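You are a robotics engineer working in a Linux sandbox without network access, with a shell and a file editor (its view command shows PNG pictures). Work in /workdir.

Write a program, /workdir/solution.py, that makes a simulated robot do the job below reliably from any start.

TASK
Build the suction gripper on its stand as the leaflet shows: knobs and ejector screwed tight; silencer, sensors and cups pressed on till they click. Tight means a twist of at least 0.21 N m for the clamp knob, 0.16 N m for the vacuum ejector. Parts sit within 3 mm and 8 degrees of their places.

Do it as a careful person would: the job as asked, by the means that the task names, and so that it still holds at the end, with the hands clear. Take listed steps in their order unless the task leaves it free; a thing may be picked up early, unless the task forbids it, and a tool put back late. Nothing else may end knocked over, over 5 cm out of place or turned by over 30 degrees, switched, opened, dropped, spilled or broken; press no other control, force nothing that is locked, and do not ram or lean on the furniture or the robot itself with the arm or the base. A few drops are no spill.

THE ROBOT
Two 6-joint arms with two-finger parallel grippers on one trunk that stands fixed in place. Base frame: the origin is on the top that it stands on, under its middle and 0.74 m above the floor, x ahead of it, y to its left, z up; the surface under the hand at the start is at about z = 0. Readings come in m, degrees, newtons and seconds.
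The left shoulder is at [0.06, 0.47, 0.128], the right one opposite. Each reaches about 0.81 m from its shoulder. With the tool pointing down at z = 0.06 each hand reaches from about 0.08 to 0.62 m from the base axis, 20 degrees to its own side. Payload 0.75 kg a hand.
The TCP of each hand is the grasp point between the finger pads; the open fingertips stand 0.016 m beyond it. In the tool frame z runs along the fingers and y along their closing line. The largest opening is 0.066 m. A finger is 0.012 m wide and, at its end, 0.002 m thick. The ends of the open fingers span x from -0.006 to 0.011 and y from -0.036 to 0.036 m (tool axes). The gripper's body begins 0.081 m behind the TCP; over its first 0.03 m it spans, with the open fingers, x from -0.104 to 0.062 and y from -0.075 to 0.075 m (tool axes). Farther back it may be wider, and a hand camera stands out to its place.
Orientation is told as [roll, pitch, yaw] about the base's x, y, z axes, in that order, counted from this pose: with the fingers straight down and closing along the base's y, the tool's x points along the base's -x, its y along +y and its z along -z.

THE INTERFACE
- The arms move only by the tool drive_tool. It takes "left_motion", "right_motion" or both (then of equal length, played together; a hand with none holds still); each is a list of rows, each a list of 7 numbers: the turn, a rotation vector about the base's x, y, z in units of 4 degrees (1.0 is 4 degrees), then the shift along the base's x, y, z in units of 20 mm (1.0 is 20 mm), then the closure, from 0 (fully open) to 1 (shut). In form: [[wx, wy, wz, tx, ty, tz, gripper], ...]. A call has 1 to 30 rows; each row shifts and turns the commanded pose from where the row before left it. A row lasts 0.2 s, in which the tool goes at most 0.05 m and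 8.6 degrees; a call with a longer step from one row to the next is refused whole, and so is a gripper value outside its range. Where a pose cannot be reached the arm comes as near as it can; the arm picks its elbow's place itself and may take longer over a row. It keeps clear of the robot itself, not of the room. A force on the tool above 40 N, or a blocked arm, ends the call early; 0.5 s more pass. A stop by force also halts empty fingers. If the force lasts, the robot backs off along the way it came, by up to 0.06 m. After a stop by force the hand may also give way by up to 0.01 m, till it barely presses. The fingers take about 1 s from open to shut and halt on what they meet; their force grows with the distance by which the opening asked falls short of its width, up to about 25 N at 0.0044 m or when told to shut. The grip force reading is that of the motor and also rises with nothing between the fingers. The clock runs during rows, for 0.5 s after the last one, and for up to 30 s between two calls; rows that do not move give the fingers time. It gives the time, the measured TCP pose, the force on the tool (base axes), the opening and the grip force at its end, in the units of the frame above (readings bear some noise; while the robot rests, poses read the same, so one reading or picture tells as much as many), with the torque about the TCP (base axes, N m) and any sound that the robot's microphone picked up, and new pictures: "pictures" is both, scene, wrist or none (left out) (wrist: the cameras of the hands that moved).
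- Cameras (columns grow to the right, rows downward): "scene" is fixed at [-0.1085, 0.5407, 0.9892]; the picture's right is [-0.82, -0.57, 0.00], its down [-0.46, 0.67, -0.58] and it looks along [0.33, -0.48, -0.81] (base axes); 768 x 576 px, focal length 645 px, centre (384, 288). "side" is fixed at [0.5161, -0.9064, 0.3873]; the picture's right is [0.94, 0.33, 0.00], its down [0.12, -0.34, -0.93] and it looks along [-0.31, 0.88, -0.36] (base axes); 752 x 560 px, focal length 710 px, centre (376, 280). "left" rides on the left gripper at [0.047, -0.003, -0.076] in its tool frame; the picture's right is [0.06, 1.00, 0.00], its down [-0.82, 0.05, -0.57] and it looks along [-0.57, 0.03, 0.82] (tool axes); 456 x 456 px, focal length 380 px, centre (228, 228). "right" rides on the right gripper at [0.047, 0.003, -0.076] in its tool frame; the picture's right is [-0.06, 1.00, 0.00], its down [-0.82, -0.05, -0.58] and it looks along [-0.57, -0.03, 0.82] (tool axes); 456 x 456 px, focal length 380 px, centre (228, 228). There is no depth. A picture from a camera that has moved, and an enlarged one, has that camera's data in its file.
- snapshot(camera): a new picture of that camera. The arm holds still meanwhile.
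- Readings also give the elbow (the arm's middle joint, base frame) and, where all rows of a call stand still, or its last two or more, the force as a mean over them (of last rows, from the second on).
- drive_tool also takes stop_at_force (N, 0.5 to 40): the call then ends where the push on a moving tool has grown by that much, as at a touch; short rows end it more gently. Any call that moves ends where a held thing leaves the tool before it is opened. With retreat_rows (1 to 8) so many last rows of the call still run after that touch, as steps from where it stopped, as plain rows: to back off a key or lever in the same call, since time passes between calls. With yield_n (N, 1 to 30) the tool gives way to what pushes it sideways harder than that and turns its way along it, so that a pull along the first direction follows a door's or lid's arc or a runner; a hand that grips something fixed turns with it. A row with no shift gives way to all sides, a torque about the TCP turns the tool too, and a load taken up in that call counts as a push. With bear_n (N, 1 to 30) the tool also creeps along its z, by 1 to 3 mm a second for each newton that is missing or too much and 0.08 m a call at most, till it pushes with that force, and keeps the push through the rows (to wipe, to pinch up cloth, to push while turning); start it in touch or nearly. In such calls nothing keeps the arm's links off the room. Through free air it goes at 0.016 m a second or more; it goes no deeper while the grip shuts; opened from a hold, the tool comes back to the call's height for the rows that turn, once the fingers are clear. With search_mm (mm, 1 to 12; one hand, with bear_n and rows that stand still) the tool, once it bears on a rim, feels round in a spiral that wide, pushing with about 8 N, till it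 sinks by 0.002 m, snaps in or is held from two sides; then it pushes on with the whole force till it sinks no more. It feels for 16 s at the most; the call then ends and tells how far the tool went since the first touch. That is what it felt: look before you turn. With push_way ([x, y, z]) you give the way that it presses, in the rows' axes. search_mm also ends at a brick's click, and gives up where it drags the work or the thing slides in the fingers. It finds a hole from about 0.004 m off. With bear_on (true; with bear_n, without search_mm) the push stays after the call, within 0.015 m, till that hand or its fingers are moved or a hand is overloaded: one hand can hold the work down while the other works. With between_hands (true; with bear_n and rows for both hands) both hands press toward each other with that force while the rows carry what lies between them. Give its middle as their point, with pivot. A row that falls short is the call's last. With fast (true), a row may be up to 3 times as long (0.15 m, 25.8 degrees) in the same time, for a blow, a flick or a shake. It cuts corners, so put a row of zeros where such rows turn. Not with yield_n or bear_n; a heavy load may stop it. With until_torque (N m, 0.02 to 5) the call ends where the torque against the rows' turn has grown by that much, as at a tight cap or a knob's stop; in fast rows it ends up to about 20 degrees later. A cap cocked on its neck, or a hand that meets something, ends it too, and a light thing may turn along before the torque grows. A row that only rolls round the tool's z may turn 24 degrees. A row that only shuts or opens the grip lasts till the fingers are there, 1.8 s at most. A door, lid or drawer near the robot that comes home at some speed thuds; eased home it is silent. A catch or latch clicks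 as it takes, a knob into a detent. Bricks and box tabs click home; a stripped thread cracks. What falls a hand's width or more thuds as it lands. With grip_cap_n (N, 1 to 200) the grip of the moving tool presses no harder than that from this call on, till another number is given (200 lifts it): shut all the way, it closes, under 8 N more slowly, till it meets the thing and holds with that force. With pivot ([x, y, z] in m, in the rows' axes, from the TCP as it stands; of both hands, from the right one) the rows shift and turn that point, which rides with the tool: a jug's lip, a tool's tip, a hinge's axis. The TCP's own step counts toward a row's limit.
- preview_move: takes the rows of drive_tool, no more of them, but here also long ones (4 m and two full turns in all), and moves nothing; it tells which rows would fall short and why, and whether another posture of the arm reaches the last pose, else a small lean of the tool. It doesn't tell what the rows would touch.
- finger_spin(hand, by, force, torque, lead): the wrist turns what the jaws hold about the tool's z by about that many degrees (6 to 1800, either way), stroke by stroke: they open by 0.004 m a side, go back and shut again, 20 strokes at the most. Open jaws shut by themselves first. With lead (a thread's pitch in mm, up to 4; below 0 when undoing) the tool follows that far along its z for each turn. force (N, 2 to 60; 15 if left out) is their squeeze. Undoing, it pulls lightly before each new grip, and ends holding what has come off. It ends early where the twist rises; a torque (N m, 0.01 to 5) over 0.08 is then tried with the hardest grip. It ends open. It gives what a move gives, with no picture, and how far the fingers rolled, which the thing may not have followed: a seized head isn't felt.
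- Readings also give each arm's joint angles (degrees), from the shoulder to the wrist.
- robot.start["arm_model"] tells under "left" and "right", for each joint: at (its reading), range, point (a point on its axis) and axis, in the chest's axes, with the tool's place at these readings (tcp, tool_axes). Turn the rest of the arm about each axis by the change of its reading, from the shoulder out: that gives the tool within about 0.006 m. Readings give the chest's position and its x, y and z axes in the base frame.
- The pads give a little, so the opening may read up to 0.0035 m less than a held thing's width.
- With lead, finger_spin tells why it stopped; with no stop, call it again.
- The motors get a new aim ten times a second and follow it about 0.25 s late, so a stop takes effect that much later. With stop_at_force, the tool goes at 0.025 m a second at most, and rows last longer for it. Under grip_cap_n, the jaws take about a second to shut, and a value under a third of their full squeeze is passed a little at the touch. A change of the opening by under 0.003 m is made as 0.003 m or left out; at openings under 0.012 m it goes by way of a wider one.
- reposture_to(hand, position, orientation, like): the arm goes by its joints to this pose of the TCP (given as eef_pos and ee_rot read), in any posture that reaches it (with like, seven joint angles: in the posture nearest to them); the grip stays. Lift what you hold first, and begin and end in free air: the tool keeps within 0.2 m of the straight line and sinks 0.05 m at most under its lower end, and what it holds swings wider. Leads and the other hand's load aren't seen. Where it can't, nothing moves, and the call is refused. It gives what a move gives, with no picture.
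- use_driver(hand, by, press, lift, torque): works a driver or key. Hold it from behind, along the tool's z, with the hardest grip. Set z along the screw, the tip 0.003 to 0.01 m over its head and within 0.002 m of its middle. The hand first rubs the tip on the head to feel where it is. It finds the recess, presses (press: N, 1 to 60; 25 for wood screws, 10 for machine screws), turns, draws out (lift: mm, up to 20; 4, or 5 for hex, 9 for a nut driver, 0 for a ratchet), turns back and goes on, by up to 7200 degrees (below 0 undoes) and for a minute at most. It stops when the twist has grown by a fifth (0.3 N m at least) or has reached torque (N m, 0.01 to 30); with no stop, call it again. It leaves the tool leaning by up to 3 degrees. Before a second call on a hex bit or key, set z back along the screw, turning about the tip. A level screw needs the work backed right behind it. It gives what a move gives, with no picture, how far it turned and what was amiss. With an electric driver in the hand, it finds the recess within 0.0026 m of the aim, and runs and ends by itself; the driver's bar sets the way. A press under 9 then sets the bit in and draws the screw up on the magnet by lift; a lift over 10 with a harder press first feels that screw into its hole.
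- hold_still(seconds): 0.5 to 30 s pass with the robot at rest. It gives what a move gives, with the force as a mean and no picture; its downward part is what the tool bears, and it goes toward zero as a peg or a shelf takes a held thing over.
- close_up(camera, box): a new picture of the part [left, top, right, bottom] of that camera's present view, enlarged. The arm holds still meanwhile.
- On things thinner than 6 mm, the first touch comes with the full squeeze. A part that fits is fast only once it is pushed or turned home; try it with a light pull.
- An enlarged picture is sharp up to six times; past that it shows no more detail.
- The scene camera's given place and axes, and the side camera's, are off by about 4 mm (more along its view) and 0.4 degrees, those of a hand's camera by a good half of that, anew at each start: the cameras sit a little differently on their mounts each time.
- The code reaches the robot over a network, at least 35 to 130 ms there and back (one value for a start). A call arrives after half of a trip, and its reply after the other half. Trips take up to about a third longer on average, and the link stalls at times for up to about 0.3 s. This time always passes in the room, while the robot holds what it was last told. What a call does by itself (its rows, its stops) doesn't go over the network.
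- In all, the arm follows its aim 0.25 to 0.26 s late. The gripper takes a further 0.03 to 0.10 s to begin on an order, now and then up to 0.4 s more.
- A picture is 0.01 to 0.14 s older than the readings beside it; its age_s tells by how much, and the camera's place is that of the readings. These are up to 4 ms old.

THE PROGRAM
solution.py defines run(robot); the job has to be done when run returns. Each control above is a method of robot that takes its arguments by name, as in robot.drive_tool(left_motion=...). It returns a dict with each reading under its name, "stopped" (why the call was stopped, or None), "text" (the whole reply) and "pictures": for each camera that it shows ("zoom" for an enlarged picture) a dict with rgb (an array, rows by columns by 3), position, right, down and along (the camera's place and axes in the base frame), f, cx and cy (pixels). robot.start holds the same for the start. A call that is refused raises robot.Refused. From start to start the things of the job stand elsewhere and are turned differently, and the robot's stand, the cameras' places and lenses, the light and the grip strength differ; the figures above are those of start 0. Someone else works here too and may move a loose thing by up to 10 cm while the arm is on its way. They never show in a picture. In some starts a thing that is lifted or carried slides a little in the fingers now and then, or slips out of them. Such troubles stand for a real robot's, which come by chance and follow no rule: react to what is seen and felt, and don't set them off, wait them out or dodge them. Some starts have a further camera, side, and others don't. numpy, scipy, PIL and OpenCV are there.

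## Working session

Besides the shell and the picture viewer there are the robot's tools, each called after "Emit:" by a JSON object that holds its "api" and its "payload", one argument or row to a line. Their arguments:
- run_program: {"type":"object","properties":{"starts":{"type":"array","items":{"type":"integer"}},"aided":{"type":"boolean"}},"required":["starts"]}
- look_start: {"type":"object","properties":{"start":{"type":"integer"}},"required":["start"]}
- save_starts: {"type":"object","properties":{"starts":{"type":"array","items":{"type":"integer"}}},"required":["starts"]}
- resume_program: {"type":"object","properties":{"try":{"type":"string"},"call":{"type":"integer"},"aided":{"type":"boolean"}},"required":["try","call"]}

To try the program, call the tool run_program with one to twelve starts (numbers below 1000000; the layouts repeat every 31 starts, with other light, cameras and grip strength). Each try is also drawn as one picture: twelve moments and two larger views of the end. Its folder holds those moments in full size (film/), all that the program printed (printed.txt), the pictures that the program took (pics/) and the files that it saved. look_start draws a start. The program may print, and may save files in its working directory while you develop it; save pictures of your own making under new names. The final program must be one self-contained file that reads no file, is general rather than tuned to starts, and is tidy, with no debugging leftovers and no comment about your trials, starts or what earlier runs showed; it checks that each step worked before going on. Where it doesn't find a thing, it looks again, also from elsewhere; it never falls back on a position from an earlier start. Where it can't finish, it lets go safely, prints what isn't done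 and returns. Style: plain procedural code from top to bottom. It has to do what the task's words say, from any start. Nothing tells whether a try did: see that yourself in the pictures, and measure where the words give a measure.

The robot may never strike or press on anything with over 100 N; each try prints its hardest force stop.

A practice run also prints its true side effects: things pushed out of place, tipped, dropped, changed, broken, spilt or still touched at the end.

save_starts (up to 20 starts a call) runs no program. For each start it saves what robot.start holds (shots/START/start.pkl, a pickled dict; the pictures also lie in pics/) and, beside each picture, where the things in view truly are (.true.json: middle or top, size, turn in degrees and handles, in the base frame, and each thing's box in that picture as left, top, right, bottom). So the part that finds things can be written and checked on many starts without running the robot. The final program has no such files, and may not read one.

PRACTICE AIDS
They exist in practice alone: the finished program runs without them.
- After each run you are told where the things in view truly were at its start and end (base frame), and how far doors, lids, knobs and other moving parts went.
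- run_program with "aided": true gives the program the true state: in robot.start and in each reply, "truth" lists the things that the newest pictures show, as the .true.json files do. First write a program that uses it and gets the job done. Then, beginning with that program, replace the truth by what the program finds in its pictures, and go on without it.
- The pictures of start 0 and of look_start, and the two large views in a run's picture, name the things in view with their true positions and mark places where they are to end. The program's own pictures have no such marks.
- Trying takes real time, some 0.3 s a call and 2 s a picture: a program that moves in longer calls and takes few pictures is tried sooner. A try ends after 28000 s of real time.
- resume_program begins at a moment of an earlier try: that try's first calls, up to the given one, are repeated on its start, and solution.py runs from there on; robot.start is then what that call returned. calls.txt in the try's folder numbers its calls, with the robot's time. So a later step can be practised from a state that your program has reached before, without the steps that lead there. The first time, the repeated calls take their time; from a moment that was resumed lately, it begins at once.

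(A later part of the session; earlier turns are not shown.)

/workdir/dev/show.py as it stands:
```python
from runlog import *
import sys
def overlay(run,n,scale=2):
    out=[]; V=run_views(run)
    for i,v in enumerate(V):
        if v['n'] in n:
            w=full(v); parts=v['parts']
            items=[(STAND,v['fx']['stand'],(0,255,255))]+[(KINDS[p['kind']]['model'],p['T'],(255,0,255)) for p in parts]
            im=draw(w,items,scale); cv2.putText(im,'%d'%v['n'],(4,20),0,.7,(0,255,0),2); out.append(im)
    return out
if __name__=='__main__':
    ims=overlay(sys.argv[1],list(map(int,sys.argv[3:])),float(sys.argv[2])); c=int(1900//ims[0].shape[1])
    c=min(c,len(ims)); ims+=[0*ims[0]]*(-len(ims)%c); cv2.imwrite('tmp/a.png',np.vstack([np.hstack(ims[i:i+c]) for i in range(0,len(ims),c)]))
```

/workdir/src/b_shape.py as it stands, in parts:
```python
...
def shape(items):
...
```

View /workdir/tmp/b.png

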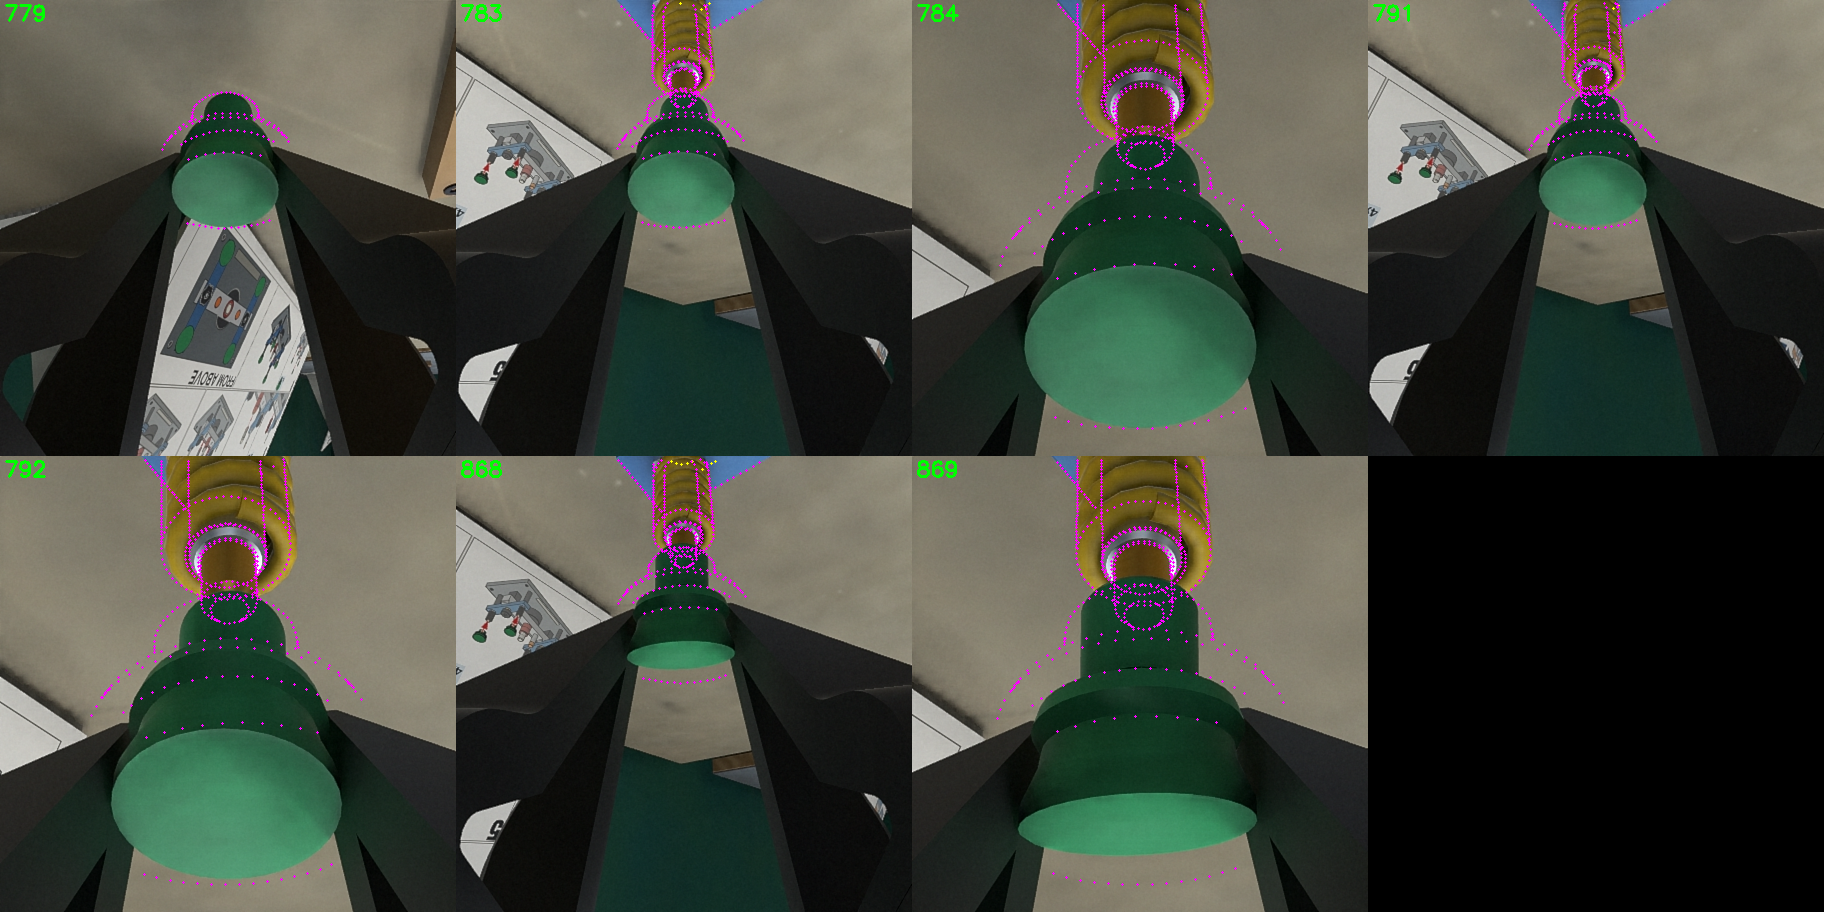

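View /workdir/tmp/a.png

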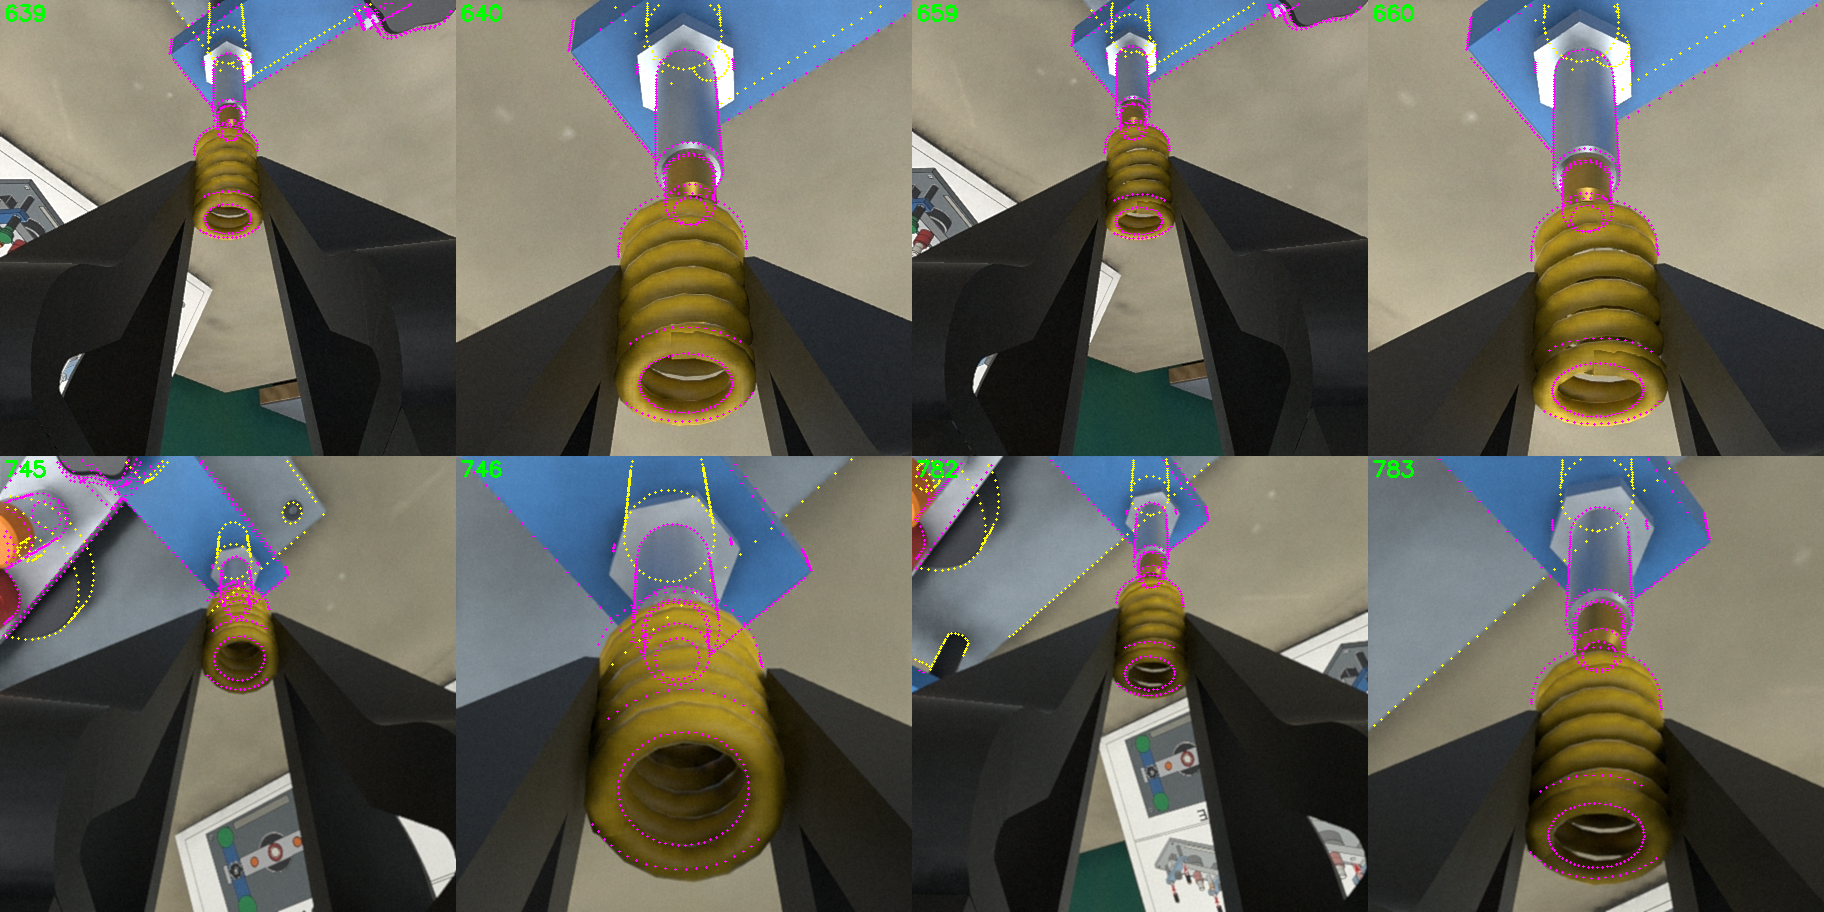

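```bash
cd /workdir && for d in runs/020_start* runs/01[5-9]_start*; do awk -v d=${d##*/} '$3=="plan"{k=$4; l=$6; if($4=="cross") l=$7} $3=="gripped"{g=$4; f=$5; getline; while($3!="feel" && $3!="TROUBLE" && $3!="plan" && (getline>0)); if(k=="cup") printf "%s %s lean %s: w %s f %s %s %s\n", d,$1,l,g,f,$3,$6}' $d/notes.txt; done | sed 's/_start/ /' | head -70
```

```text
020 31 779 lean -30: w 22.7 f 23.8 feel 0.214
020 31 903 lean -60: w 22.6 f 24.0 feel 0.419
020 31 1024 lean -60: w 23.5 f 23.8 feel 0.426
020 36 1128 lean -15: w 21.2 f 32.8 feel 0.29
020 36 1196 lean -15: w 21.6 f 32.8 feel 0.294
020 38 802 lean 45: w 21.7 f 33.3 feel 0.267
020 38 845 lean -30: w 22.0 f 33.3 feel 0.225
020 38 904 lean -15: w 22.0 f 32.9 feel 0.304
020 38 972 lean -140: w 10.4 f 33.1 TROUBLE slipped
020 38 985 lean 125: w 11.0 f 32.7 TROUBLE slipped
020 38 995 lean -140: w 10.7 f 32.9 TROUBLE slipped
020 38 1005 lean 125: w 11.0 f 33.2 TROUBLE slipped
020 38 1015 lean -140: w 11.0 f 33.2 TROUBLE slipped
020 38 1025 lean 125: w 10.7 f 33.3 TROUBLE slipped
020 39 875 lean -30: w 21.3 f 33.2 feel 0.19
020 39 933 lean -15: w 21.3 f 32.9 feel 0.238
020 39 1004 lean -15: w 21.6 f 32.8 feel 0.206
020 42 729 lean -15: w 21.3 f 30.1 feel 0.279
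020 42 772 lean -30: w 22.1 f 29.8 feel 0.197
020 42 851 lean -60: w 22.4 f 30.1 feel 0.402
020 55 820 lean 45: w 23.5 f 27.6 feel 0.268
020 55 928 lean -45: w 22.7 f 27.8 feel 0.253
020 55 984 lean 45: w 22.1 f 28.0 feel 0.235
020 55 1057 lean -15: w 22.4 f 28.2 feel 0.306
020 55 1096 lean -140: w 10.9 f 28.0 TROUBLE slipped
020 55 1107 lean -140: w 11.5 f 28.5 TROUBLE slipped
020 55 1116 lean -140: w 11.2 f 28.1 TROUBLE slipped
020 55 1128 lean -140: w 11.2 f 27.9 TROUBLE slipped
020 55 1137 lean -140: w 10.9 f 28.0 TROUBLE slipped
016 0 712 lean -30: w 22.5 f 24.8 feel 0.222
016 0 745 lean -15: w 22.5 f 24.2 feel 0.278
016 0 779 lean 15: w 22.5 f 24.4 feel 0.226
016 0 810 lean -60: w 22.2 f 24.7 feel 0.336
016 21 49 lean 0: w 21.3 f 32.5 feel 0.331
016 21 702 lean 0: w 21.7 f 32.5 feel 0.28
016 21 730 lean -15: w 21.7 f 33.2 feel 0.258
016 21 762 lean 0: w 21.7 f 33.1 feel 0.244
016 21 797 lean 45: w 21.3 f 33.1 feel 0.338
016 4 50 lean 0: w 21.1 f 32.1 feel 0.306
016 4 69 lean 0: w 20.5 f 31.6 feel 0.262
018 1 55 lean 0: w 21.4 f 33.4 feel 0.223
018 10 49 lean 0: w 21.1 f 32.6 feel 0.236
018 12 38 lean 0: w 22.4 f 26.1 feel 0.221
018 12 346 lean 0: w 21.9 f 26.2 feel 0.263
018 12 779 lean 0: w 22.1 f 25.9 feel 0.231
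018 2 65 lean 0: w 22.4 f 30.4 feel 0.212
018 4 47 lean 0: w 21.5 f 32.3 feel 0.328
018 4 65 lean 0: w 21.5 f 31.8 feel 0.28
018 4 249 lean -15: w 20.5 f 32.2 feel 0.311
018 4 406 lean -15: w 21.5 f 31.0 feel 0.271
018 6 54 lean 0: w 21.4 f 31.4 feel 0.255
018 6 317 lean 0: w 21.4 f 31.1 feel 0.228
018 6 370 lean 0: w 21.0 f 30.6 feel 0.292
018 6 687 lean 0: w 21.4 f 30.6 feel 0.247
018 8 219 lean 0: w 21.4 f 33.2 feel 0.25
018 8 426 lean 0: w 21.4 f 32.7 feel 0.249awk: fatal: cannot open file `runs/019_start8/notes.txt' for reading: No such file or directory
```

```bash
cd /workdir && p(){ awk -v a=$2 -v b=$3 '$1>=a && $1<=b' runs/020_start$1/notes.txt | grep -v -E "checkpoint" | cut -c1-170; echo; }; p 36 1270 1312 | head -32; p 42 921 945 | head -20; p 38 961 973; p 31 1144 1168 | head -14
```

```text
1271 1656.5 plan cup right 15 0.009 1.66 False
1274 1662.2 plan cup right 0 0.009 1.12 False
1279 1672.4 TROUBLE the cup could not be picked up
1279 1672.4 plan cup right 0 0.009 1.12 False
1282 1680.7 plan cup right 15 0.009 1.67 False
1285 1687.1 plan cup right 0 0.009 1.12 False
1288 1694.4 plan cup right 15 0.009 1.67 False
1291 1700.5 plan cup right 0 0.009 1.12 False
1294 1708.1 plan cup right 15 0.009 1.67 False
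1297 1714.2 TROUBLE the cup could not be picked up
1297 1714.2 plan cup right 0 0.009 1.12 False
1300 1721.1 plan cup right 15 0.009 1.95 False
1303 1727.4 plan cup right 0 0.009 1.12 False
1308 1740.9 plan cup right 15 0.009 1.99 False
1311 1748.6 plan cup right 0 0.009 1.13 False

 921 1429.3 plan cup right 0 0.009 1.41 False
 924 1435.8 TROUBLE the cup could not be picked up
 924 1435.8 plan cup right 0 0.009 1.43 False
 927 1442.6 plan cup right 0 0.009 1.43 False
 930 1449.3 plan cup right 0 0.009 1.43 False
 933 1456.2 plan cup right 0 0.009 1.43 False
 936 1463.0 plan cup right 0 0.009 1.43 False
 939 1469.8 plan cup right 0 0.009 1.43 False
 942 1476.6 TROUBLE the cup could not be picked up
 942 1476.6 plan cup right 0 0.009 1.44 False
 945 1483.0 plan cup right 0 0.009 1.44 False

 961 1407.4 measure cup 0.967 1.0 [-0.95, 0.06, -0.25] [-0.05, -0.1, 0.0]
 961 1407.4 === STEP 16 cup cpu 74.422 MB 124
 961 1407.4 plan cup right -140 0.004 12.52 [0.196, -0.05, 0.017]
 963 1422.1 examine cup [109.99, -3.4, 11.64] 179.437 merit 0.886 agree 0.761 moved [-0.38, -0.25, -0.03]
 964 1424.1 closer 0.815 [0.1, -0.04, -0.12] (np.float64(1.0), np.float64(1.0))
 970 1429.8 grasp miss [1.62, -0.15, 0.21] [0.3, 1.2, 1.1]
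 971 1431.0 gripped 10.4 33.1 [0.73, -0.45, -0.62]
 972 1432.4 TROUBLE the cup slipped out of the hand
 973 1434.4 plan cup right 125 0.004 12.27 [0.196, -0.05, 0.017]

1144 1770.1 plan cup left 0 0.009 1.16 False
1147 1775.6 TROUBLE the cup could not be picked up
1147 1775.6 plan cup left 0 0.009 1.27 False
1150 1782.7 plan cup left 0 0.009 1.27 False
1153 1789.6 plan cup left 0 0.009 1.26 False
1158 1803.9 plan cup right 30 0.009 2.17 False
1164 1821.4 plan cup right 30 0.009 2.17 False
1168 1829.9 plan cup right 30 0.009 2.17 False
```

```bash
cd /workdir && python3 dev/show.py runs/020_start36 1 1280 1281 1282 1283 >/dev/null; cp tmp/a.png tmp/a1.png; python3 dev/show.py runs/020_start42 1 925 926 927 928; cp tmp/a.png tmp/a2.png;  python3 dev/show.py runs/020_start31 1 1148 1149 1150 1151; cp tmp/a.png tmp/a3.png; python3 dev/show.py runs/020_start39 1 1087 1088 1089 1090; python3 -c "
import cv2,numpy as np
ims=[cv2.imread('tmp/%s.png'%n) for n in('a1','a2','a3','a')]
w=max(i.shape[1] for i in ims); cv2.imwrite('tmp/b.png',np.vstack([np.pad(i,((0,0),(0,w-i.shape[1]),(0,0))) for i in ims]))"; cat src/i_find.py
```

```text
# ---------------------------------------------------------------- finding the parts

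TABLE_TONE = np.array([0.53, 0.51, 0.44], np.float32)
PLAIN = ("white", "silver", "black")    # colours that other things have too
SURE = 0.55    # the merit from which on a part counts as found
BENCH_LOW, BENCH_HIGH = np.array([-0.12, -0.64]), np.array([0.66, 0.66])


def cover(view, things, colours=None, grow=0.0):
    """The pixels that some placed shapes fill, or their pieces of certain colours."""
    mask = np.zeros(view["free"].shape, np.uint8)
    for model, T in things:
        px, depth = project(view, apply(T, model["hulls"].reshape(-1, 3)))
        for corners, far, paint in zip(px.reshape(-1, 32, 2), depth.reshape(-1, 32), model["colour"]):
            if far.max() > 0.03 and (colours is None or paint in colours):
                hull = cv2.convexHull(np.clip(corners, -20000, 20000).round().astype(np.int32))
                cv2.fillConvexPoly(mask, hull, 1)
                cv2.polylines(mask, [hull], True, 1, 1 + 2 * int(min(grow * view["f"] / far.mean(), 50)))
    return mask > 0


def arm_shapes(view):
    """Rough shapes of the arms, without the forearm and hand that carry the camera."""
    things = []
    for side, q in view["arms"].items():
        elbow, wrist = apply(S["base"][side], arm_points(q + S["offsets"][side]))
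        links = [(SHOULDER[side], elbow, 55), (elbow, wrist, 50), (wrist, forward(side, q)[:3, 3], 110)]
        for a, b, radius in links[:1] if side == view.get("side") else links:
            R = turn(unit(np.cross(EZ, b - a)) * angle(EZ, b - a))
            things.append((shape(rod("robot", -30, np.linalg.norm(b - a) / MM + 30, radius)), pose(a, R)))
    return things


def survey_maps(view):
    """Add to a view where it shows the bench, how far that is, and which pixels have which part's colour."""
    if "paints" in view:
        return
    h, w = view["free"].shape
    v, u = np.mgrid[1.5:h:4, 1.5:w:4]
    ground = on_level(view, np.c_[u.ravel(), v.ravel()], 0.01)
    on_bench = ((ground[:, :2] > BENCH_LOW) & (ground[:, :2] < BENCH_HIGH)).all(1).reshape(u.shape)
    view["far"] = cv2.resize(np.minimum(project(view, ground)[1], 2).reshape(u.shape).astype(np.float32), (w, h))
    view["bench"] = (cv2.resize(on_bench.astype(np.uint8), (w, h)) > 0) & (view["free"] > 0) & ~cover(
        view, furniture() + arm_shapes(view), grow=0.004)
    rgb = cv2.GaussianBlur(view["rgb"].astype(np.float32) / 255, (0, 0), 0.8)
    bare = (view["bench"] & ~cover(view, fixtures(), grow=0.02))[::4, ::4]
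    camera = view.get("side", "scene")
    if bare.mean() > 0.2 and view["far"][::4, ::4][bare].mean() * w / view["f"] > 0.2:
        S["balance"][camera] = TABLE_TONE / np.median(rgb[::4, ::4][bare], axis=0)
    rgb *= S["balance"].get(camera, np.ones(3, np.float32))
    hue, sat, val = cv2.split(cv2.cvtColor(rgb, cv2.COLOR_RGB2HSV))
    cool = rgb[..., 2] / (rgb[..., 0] + 1e-3)
    view["paints"] = {
        "green": (hue > 110) & (hue < 175) & (sat > 0.35) & (val > 0.08),
        "blue": (hue > 195) & (hue < 230) & (sat > 0.42) & (val > 0.15),
        "red": ((hue < 14) | (hue > 345)) & (sat > 0.45) & (val > 0.12),
        "orange": (hue >= 14) & (hue < 34) & (sat > 0.62) & (val > 0.2),
        "yellow": (hue > 39) & (hue < 64) & (sat > 0.55) & (val > 0.12),
        "brass": (hue > 27) & (hue < 58) & (sat > 0.48),
        "white": (val > 0.52) & (sat < 0.2) & (cool > 0.91) & (cool < 1.06),
        "silver": (rgb.min(2) > 0.53) & (sat < 0.2) & (cool > 1.0) & ((cool < 1.13) | (val > 0.75)),
        "black": (val < 0.36) & ((sat < 0.3) | (val < 0.12)) | (val < 0.46) & (sat < 0.12) & (cool > 0.98)}


def in_the_way(views, model, T, but=()):
    """The shapes that may hide some of a placed shape."""
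    things = fixtures() + [placed_shape(p) for p in S["parts"] if all(p is not b for b in but)]
    centres = np.array([apply(place, other["middle"]) for other, place in things])
    room_for = np.array([other["radius"] for other, _ in things]) + model["radius"]
    near = np.zeros(len(things), bool)
    for view in views:
        eye, way = view["T"][:3, 3], apply(T, model["middle"]) - view["T"][:3, 3]
        along = np.clip((centres - eye) @ way / (way @ way), 0, 1)
        near |= np.linalg.norm(centres - eye - along[:, None] * way, axis=1) < room_for
    return [thing for thing, close in zip(things, near) if close]


def unhidden(view, P, others):
    """Which points a view shows, with some placed shapes in the way."""
    seen = in_sight(view, project(view, P)[0])
    for other, place in others:
        back = inv(place)
        seen[seen] = ~hidden(other, apply(back, view["T"][:3, 3]), apply(back, P[seen]))
    return seen


def showing(view, kind, T, others, colour=None):
    """What share of a part's coloured faces a view should show, and what share of that has their colour."""
    colour = colour or KINDS[kind]["colour"]
    every = KINDS[kind]["spots"][colour]
    P = apply(T, every[~hidden(KINDS[kind]["bulk"], apply(inv(T), view["T"][:3, 3]), every)] * [0.78, 0.78, 1])
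    px = project(view, P)[0]
    seen = unhidden(view, P, others)
    u, v = px[seen].round().astype(int).T
    seen[seen] = view["bench"][v, u]
    if not seen.any():
        return 0.0, 0.0
    u, v = px[seen].round().astype(int).T
    return seen.sum() / max(len(P), 0.3 * len(every)), view["paints"][colour][v, u].mean()


def standing_out(view, kind, T):
    """What share of the pixels just round a part has another colour."""
    body = [(KINDS[kind]["bulk"], T)]
    rim = cover(view, body, grow=0.007) & ~cover(view, body, grow=0.003) & (view["free"] > 0)
    return 1 - view["paints"][KINDS[kind]["colour"]][rim].mean() if rim.any() else 0.0


def lying_belief(kind, T, shift=5.0, lean=1.0):
    """How a part that lies on something may differ from a pose: it can shift and turn, but hardly rise."""
    return belief(apply(T, KINDS[kind]["model"]["middle"]), (shift, shift, 0.8 * lean), (lean, lean, 12))


def guesses(view, kind, blob):
    """Poses at which a part could give a patch of its colour."""
    K = KINDS[kind]
    v, u = np.nonzero(blob)
    px = u.mean(), v.mean()
    if K["spins"]:
        flat = on_level(view, np.c_[u, v][::3], 0.016)
        way = np.linalg.svd(flat - flat.mean(0), full_matrices=False)[2][0]
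        along = (flat - flat.mean(0)) @ way
        half = abs(K["skin"]).max()
        shifts = {round(s / 0.01) * 0.01 for s in (along.min() + half, along.max() - half)}
        return [resting(kind, flat.mean(0) + s * way, np.arctan2(way[1], way[0]) + K["spins"][0] + d * DEG, 0)
                for s in shifts for d in (-10, -5, 0, 5, 10)]
    out = []
    for tilt in K["rests"]:
        level = abs(np.sin(tilt)) < 0.1
        for yaw in np.arange(0, 60, 15 if kind == "knob" else 60) if level else np.arange(0, 360, 20):
            T = resting(kind, on_level(view, px, 0.02)[0], yaw * DEG, tilt)
            for _ in range(2):
                spot = apply(T, K["spots"][K["colour"]].mean(0))
                T = resting(kind, apply(T, K["model"]["middle"]) + on_level(view, px, spot[2])[0] - spot, yaw * DEG, tilt)
            out.append(T)
    return out


def judge(view, kind, T, others, lean=1.0):
    """Fit a part to a view. Gives a part, with a merit (0 to 1) for how well the picture bears it out."""
    model = KINDS[kind]["model"]
    T, agree, count, _ = fit([view], model, T, lying_belief(kind, T, lean=lean), others)
    share, colour = showing(view, kind, T, others)
    plain = KINDS[kind]["colour"] in PLAIN
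    colour = min(1.0, (3.5 if plain else 2) * colour)
    colour *= np.clip((standing_out(view, kind, T) - 0.3) / (0.3 if kind == "knob" else 0.6), 0, 1)
    if kind in ("ejector", "sensor", "knob"):
        shown, brass = showing(view, kind, T, others, "brass")
        colour *= 1 - 0.5 * np.clip(4 * shown - 1, 0, 1) * max(0.0, 1 - 3 * brass)
    merit = (1.3 * agree - 0.2 if plain else 0.3 + 0.7 * agree) * colour * min(1.0, 1.5 * share) * min(1.0, count / 24)
    return {"kind": kind, "T": T, "merit": merit, "evidence": (agree - 0.3) * count * colour,
            "grain": np.linalg.norm(T[:3, 3] - view["T"][:3, 3]) / view["f"] / max(share, 0.1),
            "seated": False, "fast": False}


def identify(view, kind, poses, but=(), tries=3):
    """The best fit from among some guesses."""
    model = KINDS[kind]["model"]
    others = in_the_way([view], model, poses[0], but)
    slid = []
    for guess in poses:
        radius = (0.011 if kind == "knob" else 0.006) * view["f"] / np.linalg.norm(guess[:3, 3] - view["T"][:3, 3])
        for score, T in slide(view, model, guess, radius):
            centre = apply(T, model["middle"])
            level = on_level(view, project(view, centre)[0], apply(guess, model["middle"])[2])[0]
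            slid.append((score, round(tilt_of(T), 1), shifted(T, level - centre)))
    slid.sort(key=lambda s: -s[0])
    firsts = {tilt: k for k, (_, tilt, _) in reversed(list(enumerate(slid)))}
    chosen = [T for k, (score, _, T) in enumerate(slid) if k < tries or (k in firsts.values() and score > 0.6 * slid[0][0])]
    return max((judge(view, kind, T, others) for T in chosen), key=lambda p: p["evidence"], default=None)


def identify_anew(view, part, tries=3):
    """The best fit round a known part's place, whichever way it may lie."""
    kind = part["kind"]
    blob = view["paints"][KINDS[kind]["colour"]] & view["bench"] & cover(view, [placed_shape(part)], grow=0.009)
    return identify(view, kind, [part["T"]] + (guesses(view, kind, blob) if blob.sum() > 30 else []), [part], tries)


def orient(view, part):
    """Settle which end of the silencer has the hole: by the end that faces the camera, else as it was seen before."""
    T, model = part["T"], KINDS["silencer"]["model"]
    eye = apply(inv(T), view["T"][:3, 3])
    end = 0.024 * EZ * (eye[2] > 0)
    inner, outer = (apply(T, CIRCLE * radius + end) for radius in (0.002, 0.0062))
    plain = abs(unit(eye - end)[2]) > 0.58 and np.linalg.norm(eye) < 0.0009 * view["f"] and part["merit"] > SURE
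    if plain and unhidden(view, outer, in_the_way([view], model, T, [part])).all():
        inner, outer = (view["tone"][(*project(view, P)[0].round().astype(int).T[::-1], 0)] for P in (inner, outer))
        dark = np.percentile(inner, 25) < 0.72 * np.median(outer)
        part["hole"] = T[:3, 2] * (-1 if dark == (eye[2] < 0) else 1)
    along = part.get("hole", np.zeros(3)) @ T[:3, 2]
    if along > 0.7:
        part["T"] = T @ pose(0.024 * EZ, rot_y(np.pi))
    elif along > -0.7:
        part.pop("hole", None)


def loose(kind=None):
    return [p for p in others_than() if not p["seated"] and kind in (None, p["kind"])]


def forget(part):
    S["parts"] = [p for p in S["parts"] if p is not part]


def lose(part):
    """Forget a part that is not where it was thought to be, and mark the bench round there for a new look."""
    forget(part)
    far = np.linalg.norm((CELLS - middle(part))[:, :2], axis=1)
    S["unseen"] = np.maximum(S["unseen"], S["open_cells"] * 6 * np.exp(-(far / 0.11) ** 2))


def overlap(a, b):
    hulls = KINDS[b["kind"]]["bulk"]["hulls"]
    inside = (0.5 * (hulls + hulls.mean(1, keepdims=True))).reshape(-1, 3)
    return distance(solids([placed_shape(a)]), apply(b["T"], inside)) < -0.001


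def review(view):
    """Improve the loose parts' poses by a closer view, and drop those that are no longer there."""
    for part in loose():
        kind, grain = part["kind"], np.linalg.norm(middle(part) - view["T"][:3, 3]) / view["f"]
        others = in_the_way([view], KINDS[kind]["model"], part["T"], [part])
        share, colour = showing(view, kind, part["T"], others)
        if share < 0.6 or grain > 0.0013 or grain / share > 0.8 * part["grain"] and colour > 0.4 and part["merit"] > 0.68:
            continue
        again = identify(view, kind, [part["T"]], [part])
        if not again or again["merit"] < 0.68:
            again = identify_anew(view, part)
        merit = again["merit"] if again else 0
        if merit > max(0.45, (0.8 if grain / share < part["grain"] else 1.1) * part["merit"]):
            part.update(again)
        elif part["merit"] < SURE and merit < 0.3:
            forget(part)
        elif merit < 0.1 or merit < 0.3 and grain / share < part["grain"]:
            lose(part)


def detect(view):
    """Bring the list of parts up to date with a view."""
    survey_maps(view)
    review(view)
    for kind in ("cross arm", "cup", "ejector", "sensor", "spring", "spine", "silencer", "knob"):
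        K = KINDS[kind]
        most = K["count"] + (K["colour"] not in PLAIN)    # a part that was moved is known twice for a while
        known = cover(view, [placed_shape(p) for p in S["parts"]], grow=0.003)
        known |= cover(view, fixtures(), (K["colour"], "steel", "white"), 0.003)
        mask = (view["paints"][K["colour"]] & view["bench"] & ~known & (view["far"] < 0.0014 * view["f"]))
        mask = cv2.morphologyEx(mask.astype(np.uint8), cv2.MORPH_CLOSE, np.ones((3, 3), np.uint8))
        for _ in range(K["count"] + 3):
            if sum(p["kind"] == kind and p["merit"] > SURE + 0.1 for p in S["parts"]) >= most:
                break
            thick = cv2.distanceTransform(mask, cv2.DIST_L2, 3) * view["far"] / view["f"]
            v, u = np.unravel_index(thick.argmax(), thick.shape)
            if thick[v, u] < 0.2 * K["width"]:
                break
            labels = cv2.connectedComponents(mask)[1]
            blob = np.zeros_like(mask)
            cv2.circle(blob, (int(u), int(v)), int(K["model"]["radius"] * 1.2 * view["f"] / view["far"][v, u]), 1, -1)
            blob = (labels == labels[v, u]) & ((blob > 0) | bool(K["spins"]))
            part = identify(view, kind, guesses(view, kind, blob))
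            mask[blob] = 0
            if part and part["merit"] > 0.4:
                rivals = [p for p in S["parts"] if overlap(p, part) or overlap(part, p)]
                if all(any(p is q for q in loose()) and p["merit"] < part["merit"] for p in rivals):
                    for rival in rivals:
                        forget(rival)
                    S["parts"].append(part)
                    mask[cover(view, [placed_shape(part)], grow=0.003)] = 0
    for part in loose("silencer"):
        orient(view, part)
```

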